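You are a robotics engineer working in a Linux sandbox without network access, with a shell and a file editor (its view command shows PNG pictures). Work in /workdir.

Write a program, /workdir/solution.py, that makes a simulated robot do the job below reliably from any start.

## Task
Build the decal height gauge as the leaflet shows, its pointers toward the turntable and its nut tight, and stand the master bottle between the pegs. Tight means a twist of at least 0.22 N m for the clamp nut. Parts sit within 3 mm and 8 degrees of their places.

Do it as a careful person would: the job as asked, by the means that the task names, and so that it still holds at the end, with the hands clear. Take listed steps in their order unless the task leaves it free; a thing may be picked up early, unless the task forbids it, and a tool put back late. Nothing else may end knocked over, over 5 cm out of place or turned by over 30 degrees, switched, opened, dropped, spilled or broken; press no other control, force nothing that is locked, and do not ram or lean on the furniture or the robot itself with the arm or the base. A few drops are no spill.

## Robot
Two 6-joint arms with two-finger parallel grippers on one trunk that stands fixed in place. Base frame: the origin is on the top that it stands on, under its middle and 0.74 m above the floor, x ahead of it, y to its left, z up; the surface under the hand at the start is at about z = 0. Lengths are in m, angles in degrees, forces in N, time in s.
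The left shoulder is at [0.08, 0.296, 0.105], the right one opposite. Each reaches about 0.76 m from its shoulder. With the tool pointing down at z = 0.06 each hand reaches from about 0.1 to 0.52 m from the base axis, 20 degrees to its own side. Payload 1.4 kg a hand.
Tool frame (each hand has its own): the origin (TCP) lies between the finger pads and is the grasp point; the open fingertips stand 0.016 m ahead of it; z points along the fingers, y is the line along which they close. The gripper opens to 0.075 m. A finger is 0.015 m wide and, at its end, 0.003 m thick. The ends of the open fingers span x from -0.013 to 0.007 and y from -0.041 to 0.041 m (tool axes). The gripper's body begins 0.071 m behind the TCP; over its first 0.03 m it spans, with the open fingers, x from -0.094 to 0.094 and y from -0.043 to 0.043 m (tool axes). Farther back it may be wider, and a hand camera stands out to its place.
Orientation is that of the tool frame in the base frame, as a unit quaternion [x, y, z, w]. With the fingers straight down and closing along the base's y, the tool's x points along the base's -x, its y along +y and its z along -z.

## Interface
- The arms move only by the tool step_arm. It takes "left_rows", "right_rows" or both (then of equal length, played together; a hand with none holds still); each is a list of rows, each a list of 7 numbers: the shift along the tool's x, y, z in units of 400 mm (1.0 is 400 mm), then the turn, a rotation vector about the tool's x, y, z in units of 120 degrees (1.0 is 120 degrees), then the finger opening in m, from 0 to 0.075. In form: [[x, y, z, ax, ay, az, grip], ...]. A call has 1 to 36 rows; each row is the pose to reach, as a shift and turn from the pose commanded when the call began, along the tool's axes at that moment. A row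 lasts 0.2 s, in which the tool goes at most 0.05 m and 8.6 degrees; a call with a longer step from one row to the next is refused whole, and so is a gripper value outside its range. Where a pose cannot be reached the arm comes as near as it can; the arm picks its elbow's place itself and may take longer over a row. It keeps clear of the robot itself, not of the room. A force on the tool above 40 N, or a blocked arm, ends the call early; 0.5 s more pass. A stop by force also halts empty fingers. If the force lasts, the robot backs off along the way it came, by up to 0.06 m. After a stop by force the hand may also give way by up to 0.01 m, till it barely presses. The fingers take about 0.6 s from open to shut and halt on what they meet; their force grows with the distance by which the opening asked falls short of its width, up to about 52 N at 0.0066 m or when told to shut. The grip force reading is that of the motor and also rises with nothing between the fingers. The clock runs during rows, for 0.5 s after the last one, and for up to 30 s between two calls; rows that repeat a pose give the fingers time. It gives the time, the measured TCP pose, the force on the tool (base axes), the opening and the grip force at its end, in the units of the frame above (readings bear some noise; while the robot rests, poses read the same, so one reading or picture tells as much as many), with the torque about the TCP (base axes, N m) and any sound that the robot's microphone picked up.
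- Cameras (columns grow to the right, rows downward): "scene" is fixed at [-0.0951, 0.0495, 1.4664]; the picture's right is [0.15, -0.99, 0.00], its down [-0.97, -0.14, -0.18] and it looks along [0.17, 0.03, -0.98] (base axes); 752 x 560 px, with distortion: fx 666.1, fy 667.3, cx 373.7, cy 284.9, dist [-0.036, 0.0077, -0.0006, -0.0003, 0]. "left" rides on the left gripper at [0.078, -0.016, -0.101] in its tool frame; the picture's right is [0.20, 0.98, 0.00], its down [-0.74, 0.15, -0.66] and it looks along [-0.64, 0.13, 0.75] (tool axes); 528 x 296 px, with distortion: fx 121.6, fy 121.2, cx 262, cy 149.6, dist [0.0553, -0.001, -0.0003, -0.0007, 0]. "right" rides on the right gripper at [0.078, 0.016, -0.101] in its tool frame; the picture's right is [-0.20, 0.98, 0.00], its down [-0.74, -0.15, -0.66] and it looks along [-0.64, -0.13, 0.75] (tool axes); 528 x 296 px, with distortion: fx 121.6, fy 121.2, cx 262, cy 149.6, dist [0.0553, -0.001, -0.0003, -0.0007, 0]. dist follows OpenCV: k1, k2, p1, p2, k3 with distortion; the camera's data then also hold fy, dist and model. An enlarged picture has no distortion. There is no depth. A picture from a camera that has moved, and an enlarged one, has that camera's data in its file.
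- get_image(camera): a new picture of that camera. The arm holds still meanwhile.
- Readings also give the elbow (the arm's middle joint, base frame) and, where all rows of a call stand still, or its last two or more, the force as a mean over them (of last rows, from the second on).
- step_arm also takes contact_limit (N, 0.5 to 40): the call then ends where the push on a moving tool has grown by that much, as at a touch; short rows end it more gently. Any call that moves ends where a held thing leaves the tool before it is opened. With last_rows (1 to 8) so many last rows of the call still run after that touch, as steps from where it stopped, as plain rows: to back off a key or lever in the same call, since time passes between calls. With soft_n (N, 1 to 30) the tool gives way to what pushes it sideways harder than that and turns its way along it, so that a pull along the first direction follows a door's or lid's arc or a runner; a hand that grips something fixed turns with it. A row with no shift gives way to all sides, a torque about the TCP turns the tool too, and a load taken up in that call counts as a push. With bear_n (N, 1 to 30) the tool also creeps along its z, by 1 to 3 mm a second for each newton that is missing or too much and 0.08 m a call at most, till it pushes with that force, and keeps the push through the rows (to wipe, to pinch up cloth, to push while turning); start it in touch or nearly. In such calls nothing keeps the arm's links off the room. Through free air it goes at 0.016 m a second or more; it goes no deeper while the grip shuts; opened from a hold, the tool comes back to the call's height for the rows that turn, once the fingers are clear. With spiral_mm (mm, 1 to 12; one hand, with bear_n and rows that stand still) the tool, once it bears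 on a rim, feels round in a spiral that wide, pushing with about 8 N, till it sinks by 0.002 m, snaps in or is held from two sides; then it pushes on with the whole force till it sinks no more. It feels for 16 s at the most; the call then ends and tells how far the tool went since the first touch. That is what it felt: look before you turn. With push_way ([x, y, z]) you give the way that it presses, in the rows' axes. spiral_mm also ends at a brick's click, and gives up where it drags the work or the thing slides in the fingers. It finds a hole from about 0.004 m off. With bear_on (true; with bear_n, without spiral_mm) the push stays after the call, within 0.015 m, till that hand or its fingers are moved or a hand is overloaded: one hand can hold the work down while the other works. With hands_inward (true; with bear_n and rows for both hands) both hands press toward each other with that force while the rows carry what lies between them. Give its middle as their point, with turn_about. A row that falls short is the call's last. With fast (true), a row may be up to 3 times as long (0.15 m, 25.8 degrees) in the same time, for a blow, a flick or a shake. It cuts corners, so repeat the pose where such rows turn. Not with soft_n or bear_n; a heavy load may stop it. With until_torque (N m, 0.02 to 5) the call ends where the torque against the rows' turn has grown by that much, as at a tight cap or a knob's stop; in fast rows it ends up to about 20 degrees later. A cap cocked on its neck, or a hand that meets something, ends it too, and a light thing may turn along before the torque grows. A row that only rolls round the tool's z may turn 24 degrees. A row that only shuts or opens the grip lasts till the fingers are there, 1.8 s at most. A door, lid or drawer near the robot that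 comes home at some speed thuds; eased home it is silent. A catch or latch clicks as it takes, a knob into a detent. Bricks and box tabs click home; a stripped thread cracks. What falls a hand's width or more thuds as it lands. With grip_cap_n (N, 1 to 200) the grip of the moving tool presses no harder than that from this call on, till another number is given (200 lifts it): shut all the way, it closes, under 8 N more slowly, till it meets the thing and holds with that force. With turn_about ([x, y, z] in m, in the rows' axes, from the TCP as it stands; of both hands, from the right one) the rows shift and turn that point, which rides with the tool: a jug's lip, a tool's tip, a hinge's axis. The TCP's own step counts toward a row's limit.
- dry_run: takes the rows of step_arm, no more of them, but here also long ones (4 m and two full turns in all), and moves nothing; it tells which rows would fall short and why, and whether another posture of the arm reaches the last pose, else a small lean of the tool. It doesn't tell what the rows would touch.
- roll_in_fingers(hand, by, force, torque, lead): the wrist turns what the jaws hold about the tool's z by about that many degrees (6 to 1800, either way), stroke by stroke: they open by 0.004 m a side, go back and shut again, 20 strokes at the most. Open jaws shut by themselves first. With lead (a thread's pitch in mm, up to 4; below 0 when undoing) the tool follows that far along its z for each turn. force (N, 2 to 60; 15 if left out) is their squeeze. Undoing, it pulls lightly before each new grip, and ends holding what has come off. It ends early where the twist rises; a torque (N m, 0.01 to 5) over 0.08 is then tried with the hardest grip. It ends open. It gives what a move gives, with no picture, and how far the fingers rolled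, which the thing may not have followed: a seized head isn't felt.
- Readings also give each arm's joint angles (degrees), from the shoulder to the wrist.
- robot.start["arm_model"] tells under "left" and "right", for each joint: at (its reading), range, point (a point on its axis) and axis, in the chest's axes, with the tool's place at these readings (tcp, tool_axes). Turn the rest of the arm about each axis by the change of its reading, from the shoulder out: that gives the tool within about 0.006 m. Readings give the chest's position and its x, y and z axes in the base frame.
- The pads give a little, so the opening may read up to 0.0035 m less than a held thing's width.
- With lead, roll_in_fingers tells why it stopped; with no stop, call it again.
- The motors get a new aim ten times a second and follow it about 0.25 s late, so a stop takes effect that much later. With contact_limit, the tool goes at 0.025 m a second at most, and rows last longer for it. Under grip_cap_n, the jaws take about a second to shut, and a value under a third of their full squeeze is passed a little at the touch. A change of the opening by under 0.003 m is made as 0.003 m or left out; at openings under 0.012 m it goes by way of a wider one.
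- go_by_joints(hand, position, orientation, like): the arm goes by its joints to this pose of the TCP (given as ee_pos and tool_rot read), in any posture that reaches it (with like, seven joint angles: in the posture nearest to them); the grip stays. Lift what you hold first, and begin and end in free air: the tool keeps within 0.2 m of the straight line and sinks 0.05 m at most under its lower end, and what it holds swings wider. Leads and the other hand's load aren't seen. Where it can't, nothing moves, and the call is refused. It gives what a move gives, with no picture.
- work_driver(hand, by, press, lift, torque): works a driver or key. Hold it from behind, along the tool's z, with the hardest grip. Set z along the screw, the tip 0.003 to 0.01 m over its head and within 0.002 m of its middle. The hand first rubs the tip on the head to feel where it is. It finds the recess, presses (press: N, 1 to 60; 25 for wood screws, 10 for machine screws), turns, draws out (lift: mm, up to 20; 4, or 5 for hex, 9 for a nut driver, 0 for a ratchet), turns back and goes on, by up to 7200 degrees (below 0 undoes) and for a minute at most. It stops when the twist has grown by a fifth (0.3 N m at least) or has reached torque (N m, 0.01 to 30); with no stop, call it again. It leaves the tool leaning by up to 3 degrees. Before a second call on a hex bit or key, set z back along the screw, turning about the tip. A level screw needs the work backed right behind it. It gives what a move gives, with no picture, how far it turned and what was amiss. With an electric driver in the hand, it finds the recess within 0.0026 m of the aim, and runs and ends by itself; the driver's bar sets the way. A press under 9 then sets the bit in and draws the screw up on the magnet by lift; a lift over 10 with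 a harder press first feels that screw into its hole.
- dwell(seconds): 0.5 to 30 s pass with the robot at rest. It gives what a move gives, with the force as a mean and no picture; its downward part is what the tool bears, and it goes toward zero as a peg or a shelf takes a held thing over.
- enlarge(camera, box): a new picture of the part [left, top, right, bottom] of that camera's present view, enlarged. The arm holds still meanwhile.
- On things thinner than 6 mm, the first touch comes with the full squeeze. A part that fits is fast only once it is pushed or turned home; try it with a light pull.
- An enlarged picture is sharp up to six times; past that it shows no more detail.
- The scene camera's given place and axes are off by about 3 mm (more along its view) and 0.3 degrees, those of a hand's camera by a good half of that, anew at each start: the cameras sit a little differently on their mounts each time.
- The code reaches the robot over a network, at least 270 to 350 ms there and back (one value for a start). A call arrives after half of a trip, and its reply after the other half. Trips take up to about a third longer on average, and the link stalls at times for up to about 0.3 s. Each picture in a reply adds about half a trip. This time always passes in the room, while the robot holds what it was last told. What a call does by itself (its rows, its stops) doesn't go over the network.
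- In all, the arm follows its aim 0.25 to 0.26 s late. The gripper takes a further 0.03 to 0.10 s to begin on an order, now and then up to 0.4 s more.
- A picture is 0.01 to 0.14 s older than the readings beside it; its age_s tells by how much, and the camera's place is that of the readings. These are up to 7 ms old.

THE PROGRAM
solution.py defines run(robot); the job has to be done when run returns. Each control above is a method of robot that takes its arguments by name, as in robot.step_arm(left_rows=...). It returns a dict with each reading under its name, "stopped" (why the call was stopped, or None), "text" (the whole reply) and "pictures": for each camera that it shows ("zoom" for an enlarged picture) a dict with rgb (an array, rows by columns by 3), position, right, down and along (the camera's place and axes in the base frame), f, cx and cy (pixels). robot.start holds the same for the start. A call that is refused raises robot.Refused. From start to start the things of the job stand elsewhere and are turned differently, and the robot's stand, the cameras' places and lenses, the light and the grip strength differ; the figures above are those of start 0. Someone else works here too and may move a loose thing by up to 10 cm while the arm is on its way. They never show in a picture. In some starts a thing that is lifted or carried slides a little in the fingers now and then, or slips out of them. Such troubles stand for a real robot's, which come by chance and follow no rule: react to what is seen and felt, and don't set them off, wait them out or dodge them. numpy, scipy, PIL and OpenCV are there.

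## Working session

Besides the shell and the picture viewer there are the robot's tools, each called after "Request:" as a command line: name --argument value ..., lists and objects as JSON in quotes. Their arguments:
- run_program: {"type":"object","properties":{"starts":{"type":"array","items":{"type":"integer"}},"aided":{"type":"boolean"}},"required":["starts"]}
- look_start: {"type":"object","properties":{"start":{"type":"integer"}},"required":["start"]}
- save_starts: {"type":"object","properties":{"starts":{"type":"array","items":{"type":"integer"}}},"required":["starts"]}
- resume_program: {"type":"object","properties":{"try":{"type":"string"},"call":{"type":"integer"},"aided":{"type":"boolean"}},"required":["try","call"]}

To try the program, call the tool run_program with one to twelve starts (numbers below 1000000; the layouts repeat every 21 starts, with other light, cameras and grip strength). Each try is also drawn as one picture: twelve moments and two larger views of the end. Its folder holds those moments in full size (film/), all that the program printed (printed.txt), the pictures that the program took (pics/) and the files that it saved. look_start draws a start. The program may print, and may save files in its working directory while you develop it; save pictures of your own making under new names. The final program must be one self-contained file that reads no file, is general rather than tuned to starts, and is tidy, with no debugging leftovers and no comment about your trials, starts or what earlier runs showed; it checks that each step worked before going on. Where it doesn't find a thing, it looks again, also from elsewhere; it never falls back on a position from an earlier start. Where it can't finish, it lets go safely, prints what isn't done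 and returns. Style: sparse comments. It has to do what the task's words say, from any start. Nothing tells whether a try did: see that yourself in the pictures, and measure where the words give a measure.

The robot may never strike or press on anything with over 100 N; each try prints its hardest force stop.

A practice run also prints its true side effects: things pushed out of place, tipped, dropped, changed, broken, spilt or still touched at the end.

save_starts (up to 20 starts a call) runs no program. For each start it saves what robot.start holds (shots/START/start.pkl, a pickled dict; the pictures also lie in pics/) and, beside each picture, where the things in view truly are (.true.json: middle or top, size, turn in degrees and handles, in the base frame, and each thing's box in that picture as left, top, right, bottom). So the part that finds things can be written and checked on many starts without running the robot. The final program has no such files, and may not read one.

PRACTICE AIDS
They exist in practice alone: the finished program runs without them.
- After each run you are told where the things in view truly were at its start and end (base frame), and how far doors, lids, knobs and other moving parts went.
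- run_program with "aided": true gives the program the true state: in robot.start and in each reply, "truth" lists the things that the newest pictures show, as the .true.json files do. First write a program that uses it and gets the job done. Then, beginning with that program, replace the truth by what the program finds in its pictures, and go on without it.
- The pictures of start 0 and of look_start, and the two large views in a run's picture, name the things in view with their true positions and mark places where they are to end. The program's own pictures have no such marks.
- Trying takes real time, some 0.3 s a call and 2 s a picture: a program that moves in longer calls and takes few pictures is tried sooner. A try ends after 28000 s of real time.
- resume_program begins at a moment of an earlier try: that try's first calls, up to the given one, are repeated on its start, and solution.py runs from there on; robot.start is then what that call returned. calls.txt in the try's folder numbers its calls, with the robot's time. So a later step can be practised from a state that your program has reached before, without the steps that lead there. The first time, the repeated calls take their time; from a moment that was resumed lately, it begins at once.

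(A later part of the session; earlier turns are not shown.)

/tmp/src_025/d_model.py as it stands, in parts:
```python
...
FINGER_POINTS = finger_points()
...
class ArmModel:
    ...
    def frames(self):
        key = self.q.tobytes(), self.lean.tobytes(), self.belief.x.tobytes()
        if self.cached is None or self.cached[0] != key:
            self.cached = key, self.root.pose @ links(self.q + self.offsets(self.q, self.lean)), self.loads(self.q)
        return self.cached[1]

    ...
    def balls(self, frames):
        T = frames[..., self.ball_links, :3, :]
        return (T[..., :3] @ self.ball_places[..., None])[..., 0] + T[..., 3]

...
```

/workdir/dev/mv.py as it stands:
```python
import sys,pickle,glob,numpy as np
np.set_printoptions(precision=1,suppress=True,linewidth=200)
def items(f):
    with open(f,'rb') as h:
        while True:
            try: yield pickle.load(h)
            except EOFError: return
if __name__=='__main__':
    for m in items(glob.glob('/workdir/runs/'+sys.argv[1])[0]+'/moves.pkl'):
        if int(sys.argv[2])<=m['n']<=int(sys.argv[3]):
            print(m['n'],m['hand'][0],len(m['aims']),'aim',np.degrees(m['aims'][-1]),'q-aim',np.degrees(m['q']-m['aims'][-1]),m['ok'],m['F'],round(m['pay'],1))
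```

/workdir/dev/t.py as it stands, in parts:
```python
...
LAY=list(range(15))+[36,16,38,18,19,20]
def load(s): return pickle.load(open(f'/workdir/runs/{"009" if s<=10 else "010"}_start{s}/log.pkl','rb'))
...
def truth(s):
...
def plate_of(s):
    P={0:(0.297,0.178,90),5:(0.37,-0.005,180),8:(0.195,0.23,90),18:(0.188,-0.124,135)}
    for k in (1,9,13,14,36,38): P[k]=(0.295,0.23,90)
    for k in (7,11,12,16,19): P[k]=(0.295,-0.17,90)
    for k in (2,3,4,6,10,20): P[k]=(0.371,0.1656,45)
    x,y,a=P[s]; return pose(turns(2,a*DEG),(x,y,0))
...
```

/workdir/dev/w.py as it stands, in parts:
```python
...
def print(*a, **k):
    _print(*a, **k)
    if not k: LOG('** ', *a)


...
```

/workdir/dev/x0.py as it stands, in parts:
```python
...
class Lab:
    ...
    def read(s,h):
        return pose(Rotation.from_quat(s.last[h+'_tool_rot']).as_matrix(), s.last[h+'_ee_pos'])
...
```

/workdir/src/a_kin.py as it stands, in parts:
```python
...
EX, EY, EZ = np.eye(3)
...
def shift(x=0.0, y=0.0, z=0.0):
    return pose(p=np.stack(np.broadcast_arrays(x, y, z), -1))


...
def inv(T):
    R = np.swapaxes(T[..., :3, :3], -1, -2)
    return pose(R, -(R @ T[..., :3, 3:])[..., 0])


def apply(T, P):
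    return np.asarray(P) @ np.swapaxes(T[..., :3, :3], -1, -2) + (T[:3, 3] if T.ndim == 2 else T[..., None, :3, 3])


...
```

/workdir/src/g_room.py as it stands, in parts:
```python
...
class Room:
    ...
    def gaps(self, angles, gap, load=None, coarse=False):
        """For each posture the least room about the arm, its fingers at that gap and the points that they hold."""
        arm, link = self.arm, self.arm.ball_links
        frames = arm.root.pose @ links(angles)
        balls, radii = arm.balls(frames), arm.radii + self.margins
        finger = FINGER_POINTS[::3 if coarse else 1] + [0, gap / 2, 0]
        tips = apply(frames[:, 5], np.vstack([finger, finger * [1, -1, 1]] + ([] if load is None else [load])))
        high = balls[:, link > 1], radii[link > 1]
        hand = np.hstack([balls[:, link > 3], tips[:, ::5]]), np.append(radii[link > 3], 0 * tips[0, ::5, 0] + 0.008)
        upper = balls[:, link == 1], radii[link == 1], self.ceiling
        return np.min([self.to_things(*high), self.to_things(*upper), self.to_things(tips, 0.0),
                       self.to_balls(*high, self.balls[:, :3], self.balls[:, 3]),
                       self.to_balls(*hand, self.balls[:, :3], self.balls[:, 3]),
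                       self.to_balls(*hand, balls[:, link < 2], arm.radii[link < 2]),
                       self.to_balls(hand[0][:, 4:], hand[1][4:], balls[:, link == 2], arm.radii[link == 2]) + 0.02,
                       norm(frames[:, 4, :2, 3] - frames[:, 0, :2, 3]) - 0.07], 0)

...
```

```bash
cd /workdir; cat dev/w.py dev/plan.py dev/t.py; cat dev/lg.sh dev/slide.py
```

```text
import os, pickle, glob, time, traceback, types
STOP = None
KN = {'bronze bush': 'bush', 'thrust bearing': 'bearing', 'turntable cross': 'cross', 'centring peg': 'peg', 'square column': 'column',
      'thick washer': 'washer', 'clamp nut': 'nut', 'master bottle': 'bottle'}
np.set_printoptions(precision=1, suppress=True, linewidth=200)


class Spy:
    k = 0

    def __init__(self, robot):
        self.r, self.start, self.Refused, self.n, self.t, self.truth = robot, robot.start, robot.Refused, 0, robot.start['time_s'], None

    def __getattr__(self, name):
        def call(**kw):
            self.n += 1
            r = getattr(self.r, name)(**kw)
            self.t = r.get('time_s', self.t)
            if r.get('pictures'): self.truth = r.get('truth'); self.k += 1
            odd = [l for l in r['text'].split('\n') if 'sound' in l.lower() or 'reach' in l or 'heard' in l]
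            if r.get('stopped') or odd: LOG('  !!', name, r.get('stopped'), odd)
            return r
        return call


def LOG(*a):
    with open('log.txt', 'a') as f: print(f'{SPY.n:4d} {SPY.t:6.1f}', *a, file=f)


_print = print
def print(*a, **k):
    _print(*a, **k)
    if not k: LOG('** ', *a)


def overlay(W, view):
    im = np.ascontiguousarray(view.rgb[..., ::-1]); eye = inv(view.camera.pose)
    for t in W.known():
        f = view.cache.get(t.name)
        if f is None: continue
        o = Outline(view, t.kind.shape, eye @ t.pose, W.screens(view, t))
        for p in view.pixels(apply(eye @ t.pose, o.P))[::2]:
            cv2.circle(im, tuple(np.round(p * 16).astype(int).tolist()), 6, (0, 255, 255) if f.score >= SEEN else (0, 0, 255), -1, cv2.LINE_AA, 4)
    return im


class Dev(Fitter):
    def twist_on(self, arm):
        r = arm.reply; n = inv(self.home.at(0)) @ arm.pose @ shift(*PAD); tw = Fitter.twist_on(arm)
        LOG(f'  nut h {self.home.height_of(self.things["nut"].pose) * 1000:.2f} pad', n[:3, 3] * 1000, f'yaw {math.atan2(n[1, 1], n[0, 1]) / DEG:.1f} gap {arm.gap * 1000:.1f} tw {tw:.2f}')
        return tw

    def clamp(self):
        self.save('clamp'); LOG('== clamp'); super().clamp()

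    def frames(self):
        out = {'scene': self.scene, **self.things}
        for a in self.arms: out.update({a.hand + 'root': a.root, a.hand + 'cam': a.camera, a.hand + 'fing': a.fingers, a.hand: a})
        return out

    def save(self, tag):
        F = self.frames(); names = {id(v): k for k, v in F.items()}; st = {}
        for k, f in F.items():
            d = {n: v for n, v in vars(f).items() if n not in ('belief', 'robot', 'other', 'kind', 'cached', 'camera', 'fingers', 'root', 'reply')}
            for n in ('parent', 'load'):
                if d.get(n) is not None: d[n] = names[id(d[n])]
            st[k] = d
        start = {k: v for k, v in self.first.items() if k != 'pictures'}
        start['pictures'] = {k: {**p, 'rgb': p['rgb'].shape} for k, p in self.first['pictures'].items()}
        pickle.dump(dict(st=st, tight=self.tight, x=self.belief.x, P=self.belief.P.astype(np.float64), start=start, n=SPY.n), open(f'ck_{SPY.n:04d}_{tag.replace(" ", "_")}.pkl', 'wb'))

    def restore(self, ck):
        self.tight = ck.get('tight', False); F = self.frames(); self.belief.x, self.belief.P = ck['x'], ck['P']
        for k, d in ck['st'].items():
            for n, v in d.items():
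                if n in ('low', 'high', 'ball_links', 'ball_places', 'radii'): continue
                setattr(F[k], n, F[v] if n in ('parent', 'load') and v is not None else v)

    def true_pose(self, thing):
        best = None
        for t in SPY.truth or ():
            if KN.get(t['name'], t['name']) == thing.name.rstrip(' 1234'):
                yaw = t['yaw'] * DEG; p = np.array([*t['centre'][:2], t['foot_top_z'][0]])
                if 'pointer' in thing.name: yaw += np.pi; p[:2] -= 0.0245 * np.array([np.cos(yaw), np.sin(yaw)])
                if thing.name == 'cross': yaw += np.pi / 4
                if best is None or norm(p - thing.pose[:3, 3]) < norm(best[0] - thing.pose[:3, 3]): best = p, yaw, t['tilt']
        return best

    def track_all(self, view, focus=()):
        t0 = time.process_time(); out = super().track_all(view, focus); txt = []
        for t in self.known():
            f = view.cache.get(t.name)
            if f is not None and (t in focus or t is self.plate or (f.score < SEEN and f.share > 0.5)):
                tp = self.true_pose(t); e = ''
                if tp is not None and t in focus: e = f' e={(t.pose[:3, 3] - tp[0]) * 1000}' + (f'y{wrap(yaw_of(t.pose) - tp[1], 2 * np.pi / t.kind.folds) / DEG:.1f}' if t.kind.folds else '') + f't{tp[2]:.0f}'
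                txt.append(f'{t.name} {f.score:.2f}/{f.share:.1f}{e}')
        fs = [view.cache[s].score for s in FINGERS.values() if view.cache.get(s)]
        LOG(f'    see {view.camera.name} z{view.f / view.camera.focal[0]:.1f}', '; '.join(txt), f'fing {np.round(fs, 2).tolist()}' if fs else '', f'{time.process_time() - t0:.1f}s')
        with open('views.pkl', 'ab') as f: pickle.dump(dict(n=SPY.n, k=SPY.k, cam=view.camera.name, f=view.f, centre=view.centre, eye=view.camera.pose, poses={t.name: t.pose for t in self.known()}, truth=SPY.truth, arms=[(a.fingers.pose, a.gap) for a in self.arms]), f)
        os.makedirs('ov', exist_ok=True); cv2.imwrite(f'ov/{SPY.n:04d}.jpg', overlay(self, view), [1, 88])
        return out

    def find(self, view, thing, *a):
        ok = super().find(view, thing, *a)
        if ok: LOG('    found', thing.name, thing.pose[:3, 3] * 1000, f'up {thing.pose[2, 2]:.1f}')
        return ok

    def fit_part(self, thing):
        self.save(thing.name); LOG('==', thing.name)
        if thing.name == STOP: raise Trouble('dev stop')
        return super().fit_part(thing)

    def pick(self, thing, move):
        LOG(f' pick {move.arm.hand} grip {move.key[0]} tilt {move.key[1] / DEG:.0f} cost {move.cost:.1f} short {move.place.short * 1000:.0f}', 'relay' * (move.station.parent is None))
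        return super().pick(thing, move)

    def take_hold(self, arm, thing, tool):
        super().take_hold(arm, thing, tool); d = thing.local @ tool
        LOG(f'  held gap {arm.gap * 1000:.1f} off', (apply(d, PAD) - PAD) * 1000, rotvec(d[:3, :3]) / DEG)

    def sink(self, arm, station, turn, height):
        m = inv(station.at(0) @ turn) @ arm.load.pose; ok = super().sink(arm, station, turn, height); n = inv(station.at(0) @ turn) @ arm.load.pose
        LOG(f'  sink to {height * 1000:.1f}: from', m[:3, 3] * 1000, rotvec(m[:3, :3]) / DEG, 'got', n[:3, 3] * 1000, rotvec(n[:3, :3]) / DEG, ok, 'F', arm.reply[arm.hand + '_force'])
        return ok

    def travel(self, arm, angles, grip=None):
        t0 = time.process_time()
        super().travel(arm, angles, grip); LOG(f'  travel {arm.hand}', arm.q / DEG, f'{time.process_time() - t0:.1f}s')


_glide = Arm.glide
def glide(self, T, speed=0.035, free=True):
    ok = _glide(self, T, speed, free); d = inv(T) @ self.pose
    if free or not self.load: LOG('   glide err', (self.pose - T)[:3, 3] * 1000, f'{norm(rotvec(d[:3, :3])) / DEG:.1f} pay {self.payload:.1f} droop', self.droop / DEG, 'F', self.reply[self.hand + '_force'])
    return ok
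Arm.glide = glide


_play = Arm.play
def play(self, aims, grip=None, **o):
    q0, a0 = self.q.copy(), self.aim.copy(); ok = _play(self, aims, grip, **o)
    with open('moves.pkl', 'ab') as f: pickle.dump(dict(n=SPY.n, hand=self.hand, q0=q0, a0=a0, aims=np.array(aims), q=self.q, pay=self.payload, held=bool(self.load), ok=ok, F=self.reply[self.hand + '_force'], M=self.reply[self.hand + '_ft_torque']), f)
    return ok
Arm.play = play
def run(robot):
    global SPY
    SPY = Spy(robot); ck = None
    if os.path.exists('/workdir/resume.txt') and robot.start['time_s'] > 0:
        ck = pickle.load(open(glob.glob('/workdir/runs/' + open('/workdir/resume.txt').read().strip())[0], 'rb'))
        for p in ck['start']['pictures'].values(): p['rgb'] = np.zeros(p['rgb'], np.uint8)
        SPY.start, SPY.n = ck['start'], ck['n']
    W = Dev(SPY); W.first = SPY.start
    if ck:
        W.restore(ck)
        for a in W.arms: a.sure = False; a.droop = np.array([0, 0.2, 0.2, 0, 0, 0]) * DEG
    try:
        W.build(); print('DONE')
    except Exception as e:
        LOG(traceback.format_exc()); print(repr(e))
    W.save('end')
    W.stand_back()
from t import *

def world(s):
    W=Builder(types.SimpleNamespace(start=start(s))); l=load(s); V=views_of(W,l); w=stitch(V[:9]); W.learn_bench(w); P=plate_of(s)
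    W.find(w,W.plate,0)
    if W.plate.known: P=W.plate.pose
    tr=truth(s); tr.update(plate=P,rack=P@shift(0.3055,-0.085),holder=P@shift(-0.15,-0.125))
    for n,T in tr.items(): W.settle(W.things[n],T,1)
    for t in W.missing(): W.find(w,t,0)
    if not W.things['leaflet'].known: W.settle(W.things['leaflet'],P@shift(-0.15,-0.235),1)
    for a in W.arms: a.aim=a.q.copy()
    return W
def put(a,q): a.q=q-a.offsets(q,0); a.aim=a.q.copy(); a.lean*=0
if __name__=='__main__':
  for s in [int(a) for a in sys.argv[1:]] or LAY:
    W=world(s); out=[]; t0=time.time(); absent=W.missing(); W.missing=lambda:[]
    W.travel=lambda a,q,grip=None: put(a,q)
    for a in W.arms: W.park(a)
    home=[a.angles for a in W.arms]
    for n in ORDER:
        t=W.things[n]; goal=W.seats[n]; txt=n[:3] if n not in STACK else n[0]+n.split()[1][0]
        for k in range(3 if t.known else 0):
            try: m=plan_move(W,t,Station(t.pose,None,0.012*(t.pose[2,3]>MM)),goal)
            except Trouble as e: txt+=':FAIL'; break
            a=m.arm; q1=a.solve(shift(z=m.pick.rise)@t.pose@m.pick.tool); q2=a.solve(shift(z=m.place.rise)@m.station.at(0)@m.place.tool); q0=a.angles
            p1=Room(W,a).path(q0,q1,t.kind.width+0.01); put(a,q1); t.attach(a.fingers,inv(m.pick.tool),np.zeros(6)); a.load=t
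            p2=Room(W,a).path(q1,q2,t.kind.width); a.load=None; W.settle(t,m.station.at(0),1); put(a,q0)
            txt+=f':{a.hand[0]}{m.key[1]/DEG:.0f}'+(f'c{m.cost:.0f}' if m.cost>6 else '')+(f's{m.place.short*1000:.0f}' if m.place.short else '')+('' if p1 else 'P1')+('' if p2 else 'P2')
            if m.station is goal: break
        W.settle(t,goal.at(0),1); out.append(txt)
    print(s,' '.join(out),f'{time.time()-t0:.0f}s',flush=True)
import sys,pickle,glob,json,time,types
sys.path.insert(0,'/workdir/src'); sys.path.insert(0,'/workdir/dev')
from mont import mont
import importlib
_last=sorted(glob.glob('/workdir/src/[a-z]_*.py'))[-1].split('/')[-1][:-3]
globals().update({k:v for k,v in vars(importlib.import_module(_last)).items() if not k.startswith('__')})
np.set_printoptions(precision=2,suppress=True,linewidth=190)
LAY=list(range(15))+[36,16,38,18,19,20]
def load(s): return pickle.load(open(f'/workdir/runs/{"009" if s<=10 else "010"}_start{s}/log.pkl','rb'))
def start(s): return pickle.load(open(f'/workdir/shots/{s}/start.pkl','rb'))
KN={'bronze bush':'bush','thrust bearing':'bearing','turntable cross':'cross','centring peg':'peg','square column':'column','thick washer':'washer'}
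def truth(s):
    out=[]
    for f in sorted(glob.glob(f'/workdir/shots/{s}/pics/*.true.json')):
        for t in json.load(open(f))['things']:
            if not any(t['name']==u['name'] and np.allclose(t['centre'],u['centre'],atol=0.003) for u in out): out.append(t)
    res={}; n=0
    for t in out:
        k=KN.get(t['name'],t['name']); yaw=t['yaw']*DEG; p=np.array([*t['centre'][:2],t['foot_top_z'][0]]); T=None
        if 'pointer' in k: yaw+=np.pi; p[:2]-=0.0245*np.array([np.cos(yaw),np.sin(yaw)])
        if k=='cross': yaw+=np.pi/4
        if k not in KINDS: continue
        T=pose(turns(2,yaw),p)
        if t['tilt']>30: T=shift(*p[:2],0)@spin(yaw)@KINDS[k].rests[1]
        if k=='peg': n+=1; k=f'peg {n}'
        res[k]=T
    return res
def plate_of(s):
    P={0:(0.297,0.178,90),5:(0.37,-0.005,180),8:(0.195,0.23,90),18:(0.188,-0.124,135)}
    for k in (1,9,13,14,36,38): P[k]=(0.295,0.23,90)
    for k in (7,11,12,16,19): P[k]=(0.295,-0.17,90)
    for k in (2,3,4,6,10,20): P[k]=(0.371,0.1656,45)
    x,y,a=P[s]; return pose(turns(2,a*DEG),(x,y,0))
def overlay(W,view,s=1,balls=False,names=False):
    im=cv2.resize(np.ascontiguousarray(view.rgb[...,::-1]),None,fx=s,fy=s,interpolation=cv2.INTER_CUBIC); eye=inv(view.camera.pose)
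    items=[(t.kind.shape,t.pose,t) for t in W.known()]
    for a in W.arms: items+=[(sh,T,sh) for sh,T in a.finger_poses() if a.camera is view.camera]
    for sh,T,t in items:
        o=Outline(view,sh,eye@T,W.screens(view,t))
        for p in view.pixels(apply(eye@T,o.P)): cv2.circle(im,tuple(np.round(((p+0.5)*s-0.5)*16).astype(int).tolist()),8,(0,255,255),-1,cv2.LINE_AA,4)
        if names and len(o.P) and hasattr(t,'name'): cv2.putText(im,t.name,tuple((view.pixels(apply(eye@T,sh.middle))*s+[8,0]).astype(int).tolist()),0,0.4,(255,255,255),1,cv2.LINE_AA)
    if balls:
        sc=W.screens(view)
        for c,r in zip(sc.centres,sc.radii):
            if c[2]>0.1: cv2.circle(im,tuple((view.pixels(c)*s).astype(int).tolist()),int(r/c[2]*view.f*s),(255,0,255),1,cv2.LINE_AA)
    return im
def views_of(W,l):
    for a in W.arms: a.take_reading(l[0]['r'])
    cams={'scene':W.scene,'left':W.arms[0].camera,'right':W.arms[1].camera}
    return [mk(e['r']['pictures']['zoom'],cams[e['cam']]) for e in l[2:]]
def mk(p,cam): return View(cam,p['rgb'],p['f'],(p['cx'],p['cy']))
#!/bin/bash
# lg.sh run from to
awk -v a=${2:-0} -v b=${3:-99999} '$1+0>=a && $1+0<=b' runs/$1*/log.txt | sed -E 's/ +/ /g; s/ [0-9.]+s$//; s/ fing \[.*\]//; s/ droop \[[^]]*\]//; s/\[ /[/g; s/ \]/]/g; s/^ ?([0-9]+) [0-9.]+ /\1 /' | cut -c1-${4:-170}
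from t import *
from mv import items
KN.update({'clamp nut':'nut','master bottle':'bottle'})
for run in sys.argv[1:]:
    last=None; cy=[]
    for v in items(glob.glob('/workdir/runs/'+run)[0]+'/views.pkl'):
        for t in v['truth'] or ():
            if t['name']=='turntable cross' and t['centre'][2]>0.025 and (not cy or abs(cy[-1][1]-t['yaw'])>0.7): cy.append((v['n'],t['yaw']))
        if v['cam']=='scene': continue
        F,gap=v['arms'][v['cam']=='right']; pad=apply(F,PAD)
        for t in v['truth'] or ():
            k=KN.get(t['name'],t['name'])
            if k in KINDS and abs(gap-KINDS[k].width+0.001)<0.002 and norm((t['centre']-pad)[:2])<0.035 and abs(t['centre'][2]-pad[2])<0.012+KINDS[k].height/2 and any(norm(T[:3,3]-pad)<0.03+KINDS[k].height for n,T in v['poses'].items() if n.startswith(k)):
                d=(apply(inv(F),t['centre'])-PAD)*1000
                if k!=last: print('\n',v['n'],k,end=': '); last=k; ref=None
                if ref is None or norm(d-ref)>1.5: print(np.round(d,1),f"t{t['tilt']:.0f}",end=' '); ref=d
    print('\ncross',cy)
```

```bash
cd /workdir; cat src/c_vision.py; ls runs | tail -20; nproc; free -g
```

```text
from b_shapes import *
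# ---
# Pictures, and fitting shapes to what they show. Here a shape's pose T is given in the camera's frame.

def sample(image, uv):
    uv = np.asarray(uv, np.float32)
    values = cv2.remap(image, uv.reshape(len(uv), -1, 2), None, cv2.INTER_LINEAR, borderMode=cv2.BORDER_REPLICATE)
    return values.reshape(uv.shape[:-1] + image.shape[2:])


def hidden(X, shape, T):
    """Which of the points lie behind the shape."""
    out = np.zeros(len(X), bool)
    middle, depth = apply(T, shape.middle), norm(X)
    along = X @ middle / depth
    near = np.flatnonzero((middle @ middle - along ** 2 < shape.radius ** 2) & (along - shape.radius < depth))
    if len(near):
        V = apply(T, shape.triangles)
        sides = np.cross(V, np.roll(V, -1, 1))
        normal = sides.sum(1)
        offset = (normal * V[:, 0]).sum(1)
        front = offset < 0
        P = X[near] * (1 - 0.6 * MM / depth[near, None])
        hit = P @ normal[front].T < offset[front]
        for k in range(3):
            hit &= P @ sides[front, k].T <= 0
        out[near] = hit.any(1)
    return out


class Screens:
    """All that may stand between the camera and a shape: other shapes and balls."""

    def __init__(self, shapes, centres, radii):
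        self.shapes, self.centres, self.radii = shapes, centres, radii
        self.middles = np.array([apply(T, shape.middle) for shape, T in shapes]).reshape(-1, 3)
        self.sizes = np.array([shape.radius for shape, T in shapes])

    @staticmethod
    def crossed(X, centres, radii):
        depth = norm(X)[:, None]
        along = np.clip(X @ centres.T / depth, 0, depth)
        return np.square(centres).sum(1) - 2 * along * (X @ centres.T / depth) + along ** 2 < radii ** 2

    def hide(self, X):
        out = self.crossed(X, self.centres, self.radii).any(1)
        for k in np.flatnonzero(self.crossed(X, self.middles, self.sizes).any(0)):
            out[~out] = hidden(X[~out], *self.shapes[k])
        return out


# Hue (degrees, or None for a grey), least and most saturation, least and most shade; all against the bench top.
COLOURS = {'blue': (133, 0.2, 0.6, -1, 0.3), 'wood': (305, 0.22, 0.45, -0.6, 0.2), 'red': (358, 0.35, 2, -1.4, 0.2),
           'bronze': (299, 0.26, 0.7, -1.2, -0.25), 'yellow': (283, 0.4, 2, -0.9, 0.4), 'orange': (322, 0.42, 2, -1.1, 0.3),
           'green': (216, 0.38, 2, -1.2, 0.1), 'purple': (63, 0.28, 2, -1.1, 0.3),
           'white': (None, 0, 0.085, -0.45, 1), 'steel': (None, 0, 0.075, -0.6, 0.6), 'black': (None, 0, 0.09, -2, -0.5)}


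def within(value, low, high, soft):
    return np.clip(np.minimum(value - low, high - value) / soft + 1, 0, 1)


def likeness(logs, colour):
    """How much like the colour each pixel is, from the logarithms of its red, green and blue over the bench top's."""
    red, blue = (logs[..., k] - logs[..., 1] - 0.09 for k in (0, 2))
    hue, *limits = COLOURS[colour]
    like = within(np.hypot(red, blue), *limits[:2], 0.1 if hue else 0.03) * within(logs.mean(-1), *limits[2:], 0.15)
    if hue:
        like *= within(wrap(np.arctan2(blue, red) / DEG - hue, 360), -9, 9, 8)
    return like.astype(np.float32)


class View:
    """A picture without distortion."""

    def __init__(self, camera, rgb, f, centre):
        self.camera, self.rgb, self.f, self.centre = camera, rgb, float(f), np.array(centre, float)
        self.size = np.array(rgb.shape[1::-1])
        self.cache = {}

    def pixels(self, X):
        return X[..., :2] / np.maximum(X[..., 2:], MM) * self.f + self.centre

    def rays(self, uv):
        return np.concatenate([(uv - self.centre) / self.f, np.ones(uv.shape[:-1] + (1,))], -1)

    def shows(self, X):
        uv = self.pixels(X)
        return ((uv > 2) & (uv < self.size - 3)).all(-1) & (X[..., 2] > 0.01)

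    def part(self, X, radius, most=1000):
        """The part that shows all within the radius of a point, made smaller if over so many pixels wide."""
        uv = self.pixels(X + radius * np.vstack([np.eye(3), -np.eye(3)]))
        low = np.clip(uv.min(0) - 8, 0, self.size - 16).astype(int)
        high = np.clip(uv.max(0) + 8, low + 16, self.size).astype(int)
        k = math.ceil((high - low).max() / most)
        rgb = self.rgb[low[1]:high[1], low[0]:high[0]]
        if k > 1:
            rgb = cv2.resize(rgb, None, fx=1 / k, fy=1 / k, interpolation=cv2.INTER_AREA)
        return View(self.camera, rgb, self.f / k, (self.centre - low + 0.5) / k - 0.5)

    def logs(self, blur):
        return np.log(cv2.GaussianBlur(self.rgb.astype(np.float32), (0, 0), blur) + 30)

    def logs_at(self, X):
        if 'smooth' not in self.cache:
            self.cache['smooth'] = cv2.GaussianBlur(self.rgb, (0, 0), 1.0)
        return np.log(sample(self.cache['smooth'], self.pixels(X)).astype(np.float32) + 30)

    def likeness(self, colour):
        if colour not in self.cache:
            self.cache[colour] = likeness(self.logs(1.0) - self.camera.bench, colour)
        return self.cache[colour]

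    def slopes(self, blur):
        if blur not in self.cache:
            image = self.logs(blur)
            self.cache[blur] = [cv2.Sobel(image, cv2.CV_32F, *d, scale=blur / 8) for d in ((1, 0), (0, 1))]
        return self.cache[blur]

    def edge_maps(self):
        """For each of twelve directions, how clearly an edge runs across it at each pixel."""
        if 'edges' not in self.cache:
            gx, gy = self.slopes(1.5)
            xx, xy, yy = (cv2.transform(a * b, np.ones((1, 3))) for a, b in ((gx, gx), (gx, gy), (gy, gy)))
            self.cache['edges'] = []
            for a in np.arange(12) * math.pi / 12:
                c, s = math.cos(a), math.sin(a)
                across = np.maximum(c * c * xx + 2 * c * s * xy + s * s * yy, 0)
                g = np.maximum(np.sqrt(across) - 1.5 * np.sqrt(np.maximum(xx + yy - across, 0)), 0)
                self.cache['edges'].append(g / (g + 0.05))
        return self.cache['edges']

    def edge_offsets(self, uv, normal, reach):
        """For each point the offset along its normal to the likeliest edge, and how clear that edge is."""
        blur = 0.8 if reach < 3.5 else 1.5
        step = max(0.5, blur / 2)
        t = np.arange(-int(reach / step) - 2, int(reach / step) + 3) * step
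        gx, gy = (sample(g, uv[:, None] + t[:, None] * normal[:, None]) for g in self.slopes(blur))
        nx, ny = normal.T[:, :, None, None]
        g = np.maximum(norm(gx * nx + gy * ny) - norm(gx * ny - gy * nx), 0)
        before, mid, after = g[:, :-2], g[:, 1:-1], g[:, 2:]
        clear = mid ** 2 / (mid ** 2 + 0.03 ** 2) * ((mid >= before) & (mid > after))
        best = (clear * np.exp(-0.5 * (t[1:-1] / (0.6 * reach)) ** 2)).argmax(1)
        k = np.arange(len(uv)), best
        bend = np.minimum(before[k] - 2 * mid[k] + after[k], -1e-9)
        return t[1:-1][best] + step * np.clip(0.5 * (before[k] - after[k]) / bend, -1, 1), clear[k]

    def shift_scores(self, uv, normal, weight, reach):
        """The mean edge strength under the points for every shift of them by up to so many pixels."""
        bins = np.round(np.arctan2(normal[:, 1], normal[:, 0]) / (math.pi / 12)).astype(int) % 12
        return shifted_mean([self.edge_maps()[k] for k in bins], uv, weight, reach)


def stitch(views):
    """Joins views of one camera from one place."""
    f = max(view.f for view in views)
    corners = np.array([[-view.centre, view.size - 1 - view.centre] / np.array(view.f / f) for view in views])
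    low = corners[:, 0].min(0)
    rgb = np.zeros((*(corners[:, 1].max(0) - low).astype(int)[::-1], 3), np.uint8)
    for view, (corner, _) in zip(views, corners):
        cv2.warpAffine(view.rgb, np.c_[np.eye(2) * f / view.f, corner - low], rgb.shape[1::-1], rgb, cv2.INTER_LINEAR,
                       cv2.BORDER_TRANSPARENT)
    return View(views[0].camera, rgb, f, -low)


def shifted_mean(maps, uv, weight, reach):
    total = np.zeros((2 * reach + 1, 2 * reach + 1), np.float32)
    for image, (u, v), w in zip(maps, np.round(uv).astype(int).tolist(), weight.tolist()):
        u0, v0 = max(u - reach, 0), max(v - reach, 0)
        patch = image[v0:max(v + reach + 1, 0), u0:max(u + reach + 1, 0)]
        du, dv = u0 - u + reach, v0 - v + reach
        total[dv:dv + patch.shape[0], du:du + patch.shape[1]] += w * patch
    return total / weight.sum()


def facing(shape, T):
    """The points of a shape's skin that face the camera."""
    X = apply(T, shape.skin)
    X = X[(shape.skin_normals @ T[:3, :3].T * X).sum(1) < -0.25 * norm(X)]
    return X[~hidden(X, shape, T)]


class Outline:
    """Points along those edges of a shape that a view should show."""

    def __init__(self, view, shape, T, screens=None):
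        self.view = view
        eye = inv(T)[:3, 3]
        f0, f1 = ((eye - shape.a) * shape.n0).sum(1) > 0, ((eye - shape.a) * shape.n1).sum(1) > 0
        A, B = apply(T, shape.a), apply(T, shape.b)
        rim = f0 != f1
        keep = np.flatnonzero((rim | (f0 & (shape.bend > 0.5))) & (np.maximum(A[:, 2], B[:, 2]) > 0.01))
        ends = np.cumsum(np.minimum(norm(view.pixels(A[keep]) - view.pixels(B[keep])), 1500))
        s = np.arange(1.25, ends[-1] if len(keep) else 0, 2.5)
        i = np.searchsorted(ends, s)
        e = keep[i]
        way = shape.b[e] - shape.a[e]
        P = shape.b[e] - way * ((ends[i] - s) / np.diff(ends, prepend=0)[i])[:, None]
        X = apply(T, P)
        ok = np.flatnonzero(view.shows(X))
        framed = len(ok) / max(len(X), 1)
        ok = ok[::len(ok) // 500 + 1]
        ok = ok[~hidden(X[ok], shape, T)]
        count = len(ok)
        if screens:
            ok = ok[~screens.hide(X[ok])]
        self.share = framed * len(ok) / max(count, 1)
        self.P, self.way = P[ok], way[ok] / norm(way[ok])[:, None]
        self.weight = np.where(rim[e], 1.0, np.where(shape.bend[e] > 1.2, 0.6, 0.3))[ok]

    def project(self, T):
        """The points' pixels, their normals, and how the pixels move with a small motion of the shape."""
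        X = apply(T, self.P)
        uv = self.view.pixels(X)
        G = (T[:2, :3] - (X[:, :2] / X[:, 2:])[..., None] * T[2, :3]) * (self.view.f / X[:, 2, None, None])
        t = (G @ self.way[..., None])[..., 0]
        normal = np.stack([t[:, 1], -t[:, 0]], 1) / (norm(t)[:, None] + 1e-12)
        return uv, normal, np.concatenate([G, np.cross(self.P[:, None], G)], 2)


Fit = namedtuple('Fit', 'motion information pull score share count')
FEW = 16


def rough_fit(outline, T, C):
    """The small motion that lays the outline best on the picture's edges, by trying shifts of it."""
    view = outline.view
    uv, normal, F = outline.project(T)
    mean = F.mean(0)
    warp = (normal[:, None] @ (F - mean))[:, 0]
    values, vectors = np.linalg.eig(C @ warp.T @ warp / len(warp))
    size, way = math.sqrt(max(values.real.max(), 0)), vectors[:, values.real.argmax()].real
    way = way * size / (math.sqrt(np.square(warp @ way).mean()) + 1e-12)
    rest = C - np.outer(way, way)
    shifts = mean @ rest @ mean.T + np.eye(2)
    reach = int(min(3 * math.sqrt(shifts.diagonal().max()) + 1, 90))
    grid = np.stack(np.meshgrid(*[np.arange(-reach, reach + 1)] * 2), -1)
    unlikely = (grid @ np.linalg.inv(shifts) * grid).sum(-1)
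    tries, few = [], slice(None, None, len(uv) // 150 + 1)
    count = min(int(size / 1.2), 6)
    for amount in np.arange(-count, count + 1) * 2.5 / (count + 0.5):
        uv, normal, F = outline.project(T @ twist(way * amount))
        scores = view.shift_scores(uv[few], normal[few], outline.weight[few], reach) - 0.008 * (unlikely + amount ** 2)
        tries.append((scores.max(), amount, tuple(grid.reshape(-1, 2)[scores.argmax()])))
    score, amount, best = max(tries)
    return way * amount + rest @ mean.T @ np.linalg.solve(shifts - 0.9 * np.eye(2), best)


def fit(view, shape, T, C, screens):
    """Fits a shape whose pose is known up to a small motion of covariance C; None where too little of it shows."""
    outline = Outline(view, shape, T, screens)
    if len(outline.P) < FEW:
        return None
    uv, normal, F = outline.project(T)
    doubt = math.sqrt((F @ C * F).sum(2).mean())
    motion = rough_fit(outline, T, C) if doubt > 1.5 else np.zeros(6)
    slack = max(1.2, 0.35 * MM * view.f / norm(apply(T, shape.middle)))
    for k, reach in enumerate((7, 5, 3.4, 2.6, 2.2, 2.2) if doubt > 1.5 else (3.4, 2.6, 2.2)):
        if doubt > 1.5 and k in (0, 3):
            outline = Outline(view, shape, T @ twist(motion), screens)
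            if len(outline.P) < FEW:
                return None
        uv, normal, F = outline.project(T @ twist(motion))
        J = (normal[:, None] @ F)[:, 0]
        offset, clear = view.edge_offsets(uv, normal, max(reach, 1.3 * slack))
        weight = clear * outline.weight * min(1.0, 80 / len(J)) / (0.35 * reach) ** 2
        start = motion
        for scale in (0.5, 0.35, 0.25):
            miss = offset - J @ (motion - start)
            w = weight / (1 + (miss / (scale * reach)) ** 2) ** 2
            H, pull = J.T @ (J * w[:, None]), J.T @ (w * (offset + J @ start))
            motion = C @ np.linalg.solve(np.eye(6) + H @ C, pull)
    score = np.average(clear * (np.abs(miss) < slack), weights=outline.weight)
    return Fit(motion, H, pull, float(score), outline.share, len(J))


def evidence(found, C):
    """The logarithm of how likely a fit is where the motion has covariance C."""
    M = np.eye(6) + found.information @ C
    return (found.pull @ C @ np.linalg.solve(M, found.pull) - np.linalg.slogdet(M)[1]) / 2


def around(view, shape, T, uv, normal):
    """Pixels just outside a shape's outline."""
    uv = np.concatenate([uv + 3.5 * normal, uv - 3.5 * normal])
    return uv[~hidden(view.rays(uv) * 5, shape, T)]


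def slide_fit(view, kind, T, reach):
    """The score of edges and colour together for the best shift of a kind of thing, and that shift in pixels."""
    outline, skin = Outline(view, kind.shape, T), facing(kind.shape, T)
    if len(outline.P) < FEW or not len(skin):
        return 0.0, np.zeros(2)
    uv, normal, weight = (a[::len(outline.P) // 70 + 1] for a in (*outline.project(T)[:2], outline.weight))
    scores = view.shift_scores(uv, normal, weight, reach)
    for sign, uv in ((0.5, view.pixels(skin[::len(skin) // 24 + 1])), (-0.4, around(view, kind.shape, T, uv, normal))):
        if len(uv):
            scores += sign * shifted_mean([view.likeness(kind.colour)] * len(uv), uv, np.ones(len(uv)), reach)
    return float(scores.max()), np.array(np.unravel_index(scores.argmax(), scores.shape)[::-1]) - reach
012_start84
013_start13
014_start13
015_start13
015_start34
016_start13
017_start13
018_start13
019_start13
020_start13
020_start34
021_start13
022_start13
023_start13
024_start13
025_start0
025_start1
025_start3
025_start7
026_start13
2
               total        used        free      shared  buff/cache   available
Mem:               3           0           3           0           0           3
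Swap:              0           0           0
```

View /workdir/start0/pics/000_scene.png

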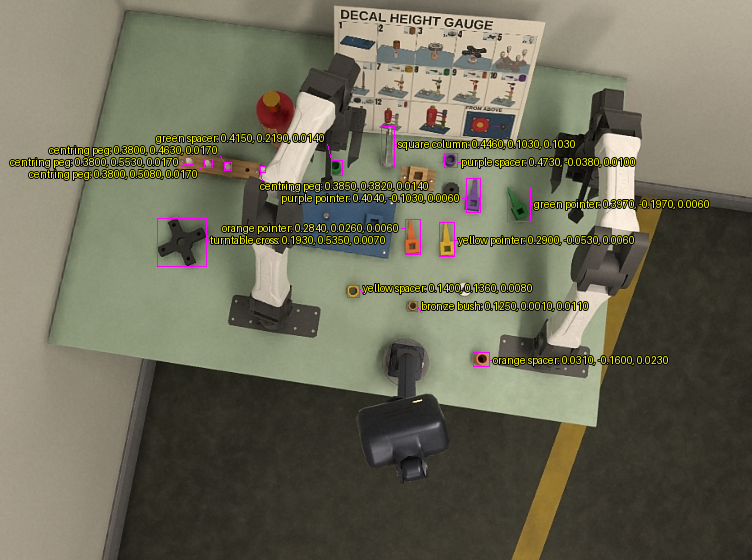

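```bash
cd /workdir; python - <<'E'
import re
p='src/g_room.py'; s=open(p).read()
old=s[s.index("        finger = FINGER_POINTS[::3"):s.index("        high = balls[:, link > 1]")]
new='''        finger = FINGER_POINTS[::3 if coarse else 1] + np.broadcast_to(gap, len(angles))[:, None, None] * EY / 2
        held = [] if load is None else [np.broadcast_to(load, (len(angles), *load.shape))]
        tips = apply(frames[:, 5], np.hstack([finger, finger * [1, -1, 1], *held]))
'''
open(p,'w').write(s.replace(old,new))
E
cd dev; cat > /tmp/q.py <<'E'
from t import *
for s in LAY:
    tr=truth(s); P=plate_of(s); H=P@shift(-0.15,-0.125); R=P@shift(0.3055,-0.085)
    c=tr.get('column')
    print(s, 'col', None if c is None else (apply(inv(H),c[:3,3])*1000, round(c[2,2],2)), 'raised', {n:round(T[2,3]*1000,1) for n,T in tr.items() if abs(T[2,3])>0.0008 and T[2,2]>0.9})
E
cp /tmp/q.py q_.py; OMP_NUM_THREADS=1 python q_.py; rm q_.py; sed -i 's/abs(gap-KINDS\[k\].width+0.001)<0.002/any(abs(gap-g.width+0.001)<0.002 for g in KINDS[k].grips)/' slide.py; python slide.py 025_start0 025_start7 | grep cross; ./lg.sh 025_start0 | head -1; cd ..; grep '==' runs/025_start0/log.txt | tr '\n' ' '
```

```text
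0 col (array([ 75., -24.,   0.]), np.float64(1.0)) raised {'peg 1': np.float64(3.0), 'peg 2': np.float64(3.0), 'peg 3': np.float64(3.0)}
1 col (array([-267.,  101.,    0.]), np.float64(1.0)) raised {'peg 2': np.float64(3.0), 'peg 3': np.float64(3.0), 'peg 4': np.float64(3.0)}
2 col (array([-159.43,  -55.74,    0.  ]), np.float64(1.0)) raised {'peg 1': np.float64(3.0), 'peg 2': np.float64(3.0), 'peg 3': np.float64(3.0), 'peg 4': np.float64(3.0)}
3 col (array([332.72, 171.95,   0.  ]), np.float64(1.0)) raised {'peg 1': np.float64(3.0), 'peg 2': np.float64(3.0), 'peg 3': np.float64(3.0), 'peg 4': np.float64(3.0)}
4 col (array([152.4 , -29.57,   0.  ]), np.float64(1.0)) raised {'peg 2': np.float64(3.0), 'peg 3': np.float64(3.0), 'peg 4': np.float64(3.0)}
5 col (array([-22., 279.,   0.]), np.float64(1.0)) raised {'peg 1': np.float64(3.0), 'peg 2': np.float64(3.0), 'peg 3': np.float64(3.0)}
6 col (array([-154.48,  -32.4 ,    0.  ]), np.float64(1.0)) raised {'peg 1': np.float64(3.0), 'peg 2': np.float64(3.0), 'peg 3': np.float64(3.0)}
7 col (array([108., -15.,   0.]), np.float64(1.0)) raised {'peg 2': np.float64(3.0), 'peg 3': np.float64(3.0), 'peg 4': np.float64(3.0)}
8 col (array([200.58, 423.17,  16.23]), np.float64(-0.06)) raised {'peg 1': np.float64(3.0), 'peg 2': np.float64(3.0), 'peg 3': np.float64(3.0), 'peg 4': np.float64(3.0)}
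9 col (array([44., 40.,  0.]), np.float64(1.0)) raised {'peg 2': np.float64(3.0), 'peg 3': np.float64(3.0), 'peg 4': np.float64(3.0)}
10 col (array([307.82, 247.79,  16.23]), np.float64(-0.06)) raised {'peg 2': np.float64(3.0), 'peg 3': np.float64(3.0), 'peg 4': np.float64(3.0)}
11 col (array([-55., 300.,   0.]), np.float64(1.0)) raised {'peg 1': np.float64(3.0), 'peg 2': np.float64(3.0), 'peg 3': np.float64(3.0), 'peg 4': np.float64(3.0)}
12 col (array([125., 257.,   0.]), np.float64(1.0)) raised {'peg 1': np.float64(3.0), 'peg 2': np.float64(3.0), 'peg 3': np.float64(3.0)}
13 col (array([ 18., 244.,   0.]), np.float64(1.0)) raised {'peg 1': np.float64(3.0), 'peg 2': np.float64(3.0), 'peg 3': np.float64(3.0)}
14 col (array([ 44., 209.,   0.]), np.float64(1.0)) raised {'peg 1': np.float64(3.0), 'peg 2': np.float64(3.0), 'peg 3': np.float64(3.0)}
36 col (array([316., 170.,   0.]), np.float64(1.0)) raised {'peg 2': np.float64(3.0), 'peg 3': np.float64(3.0)}
16 col (array([-63., 189.,   0.]), np.float64(1.0)) raised {'peg 2': np.float64(3.0), 'peg 3': np.float64(3.0), 'peg 4': np.float64(3.0)}
38 col (array([118., 213.,   0.]), np.float64(1.0)) raised {'peg 1': np.float64(3.0), 'peg 2': np.float64(3.0), 'peg 3': np.float64(3.0), 'peg 4': np.float64(3.0)}
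18 col (array([-14.76, -51.07,   0.  ]), np.float64(1.0)) raised {'peg 1': np.float64(3.0), 'peg 2': np.float64(3.0), 'peg 3': np.float64(3.0), 'peg 4': np.float64(3.0)}
19 col (array([-187.,  -61.,    0.]), np.float64(1.0)) raised {'peg 1': np.float64(3.0), 'peg 2': np.float64(3.0), 'peg 3': np.float64(3.0), 'peg 4': np.float64(3.0)}
20 col (array([272.61,  59.52,   0.  ]), np.float64(1.0)) raised {'peg 2': np.float64(3.0), 'peg 3': np.float64(3.0)}
 86 cross: [-0.9  4.8  5.3] t0 
cross [(86, -90.0), (132, -89.0), (196, -87.0), (206, -84.0), (214, -83.0)]
 109 cross: [-0.3 -0.7  5.7] t1 
cross [(109, 179.0), (111, 180.0), (145, 178.0), (193, 179.0), (218, 180.0)]
  33   31.9 == bush   54   84.3 == bearing   74  125.2 == cross   94  168.1 == peg 1  114  213.3 == peg 2  134  258.7 == peg 3  168  316.6 == peg 4  216  446.1 == column  242  501.4 == yellow spacer  263  550.7 == yellow pointer  284  601.0 == green spacer  305  651.1 == green pointer  352  761.0 == orange spacer  375  820.6 == orange pointer  462 1062.0 == purple spacer  485 1117.7 == purple pointer  506 1162.5 == washer  530 1214.8 == nut  550 1257.2 == clamp  623 1500.8 == bottle awk: fatal: cannot open file `runs/025_start0*/log.txt' for reading: No such file or directory
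```

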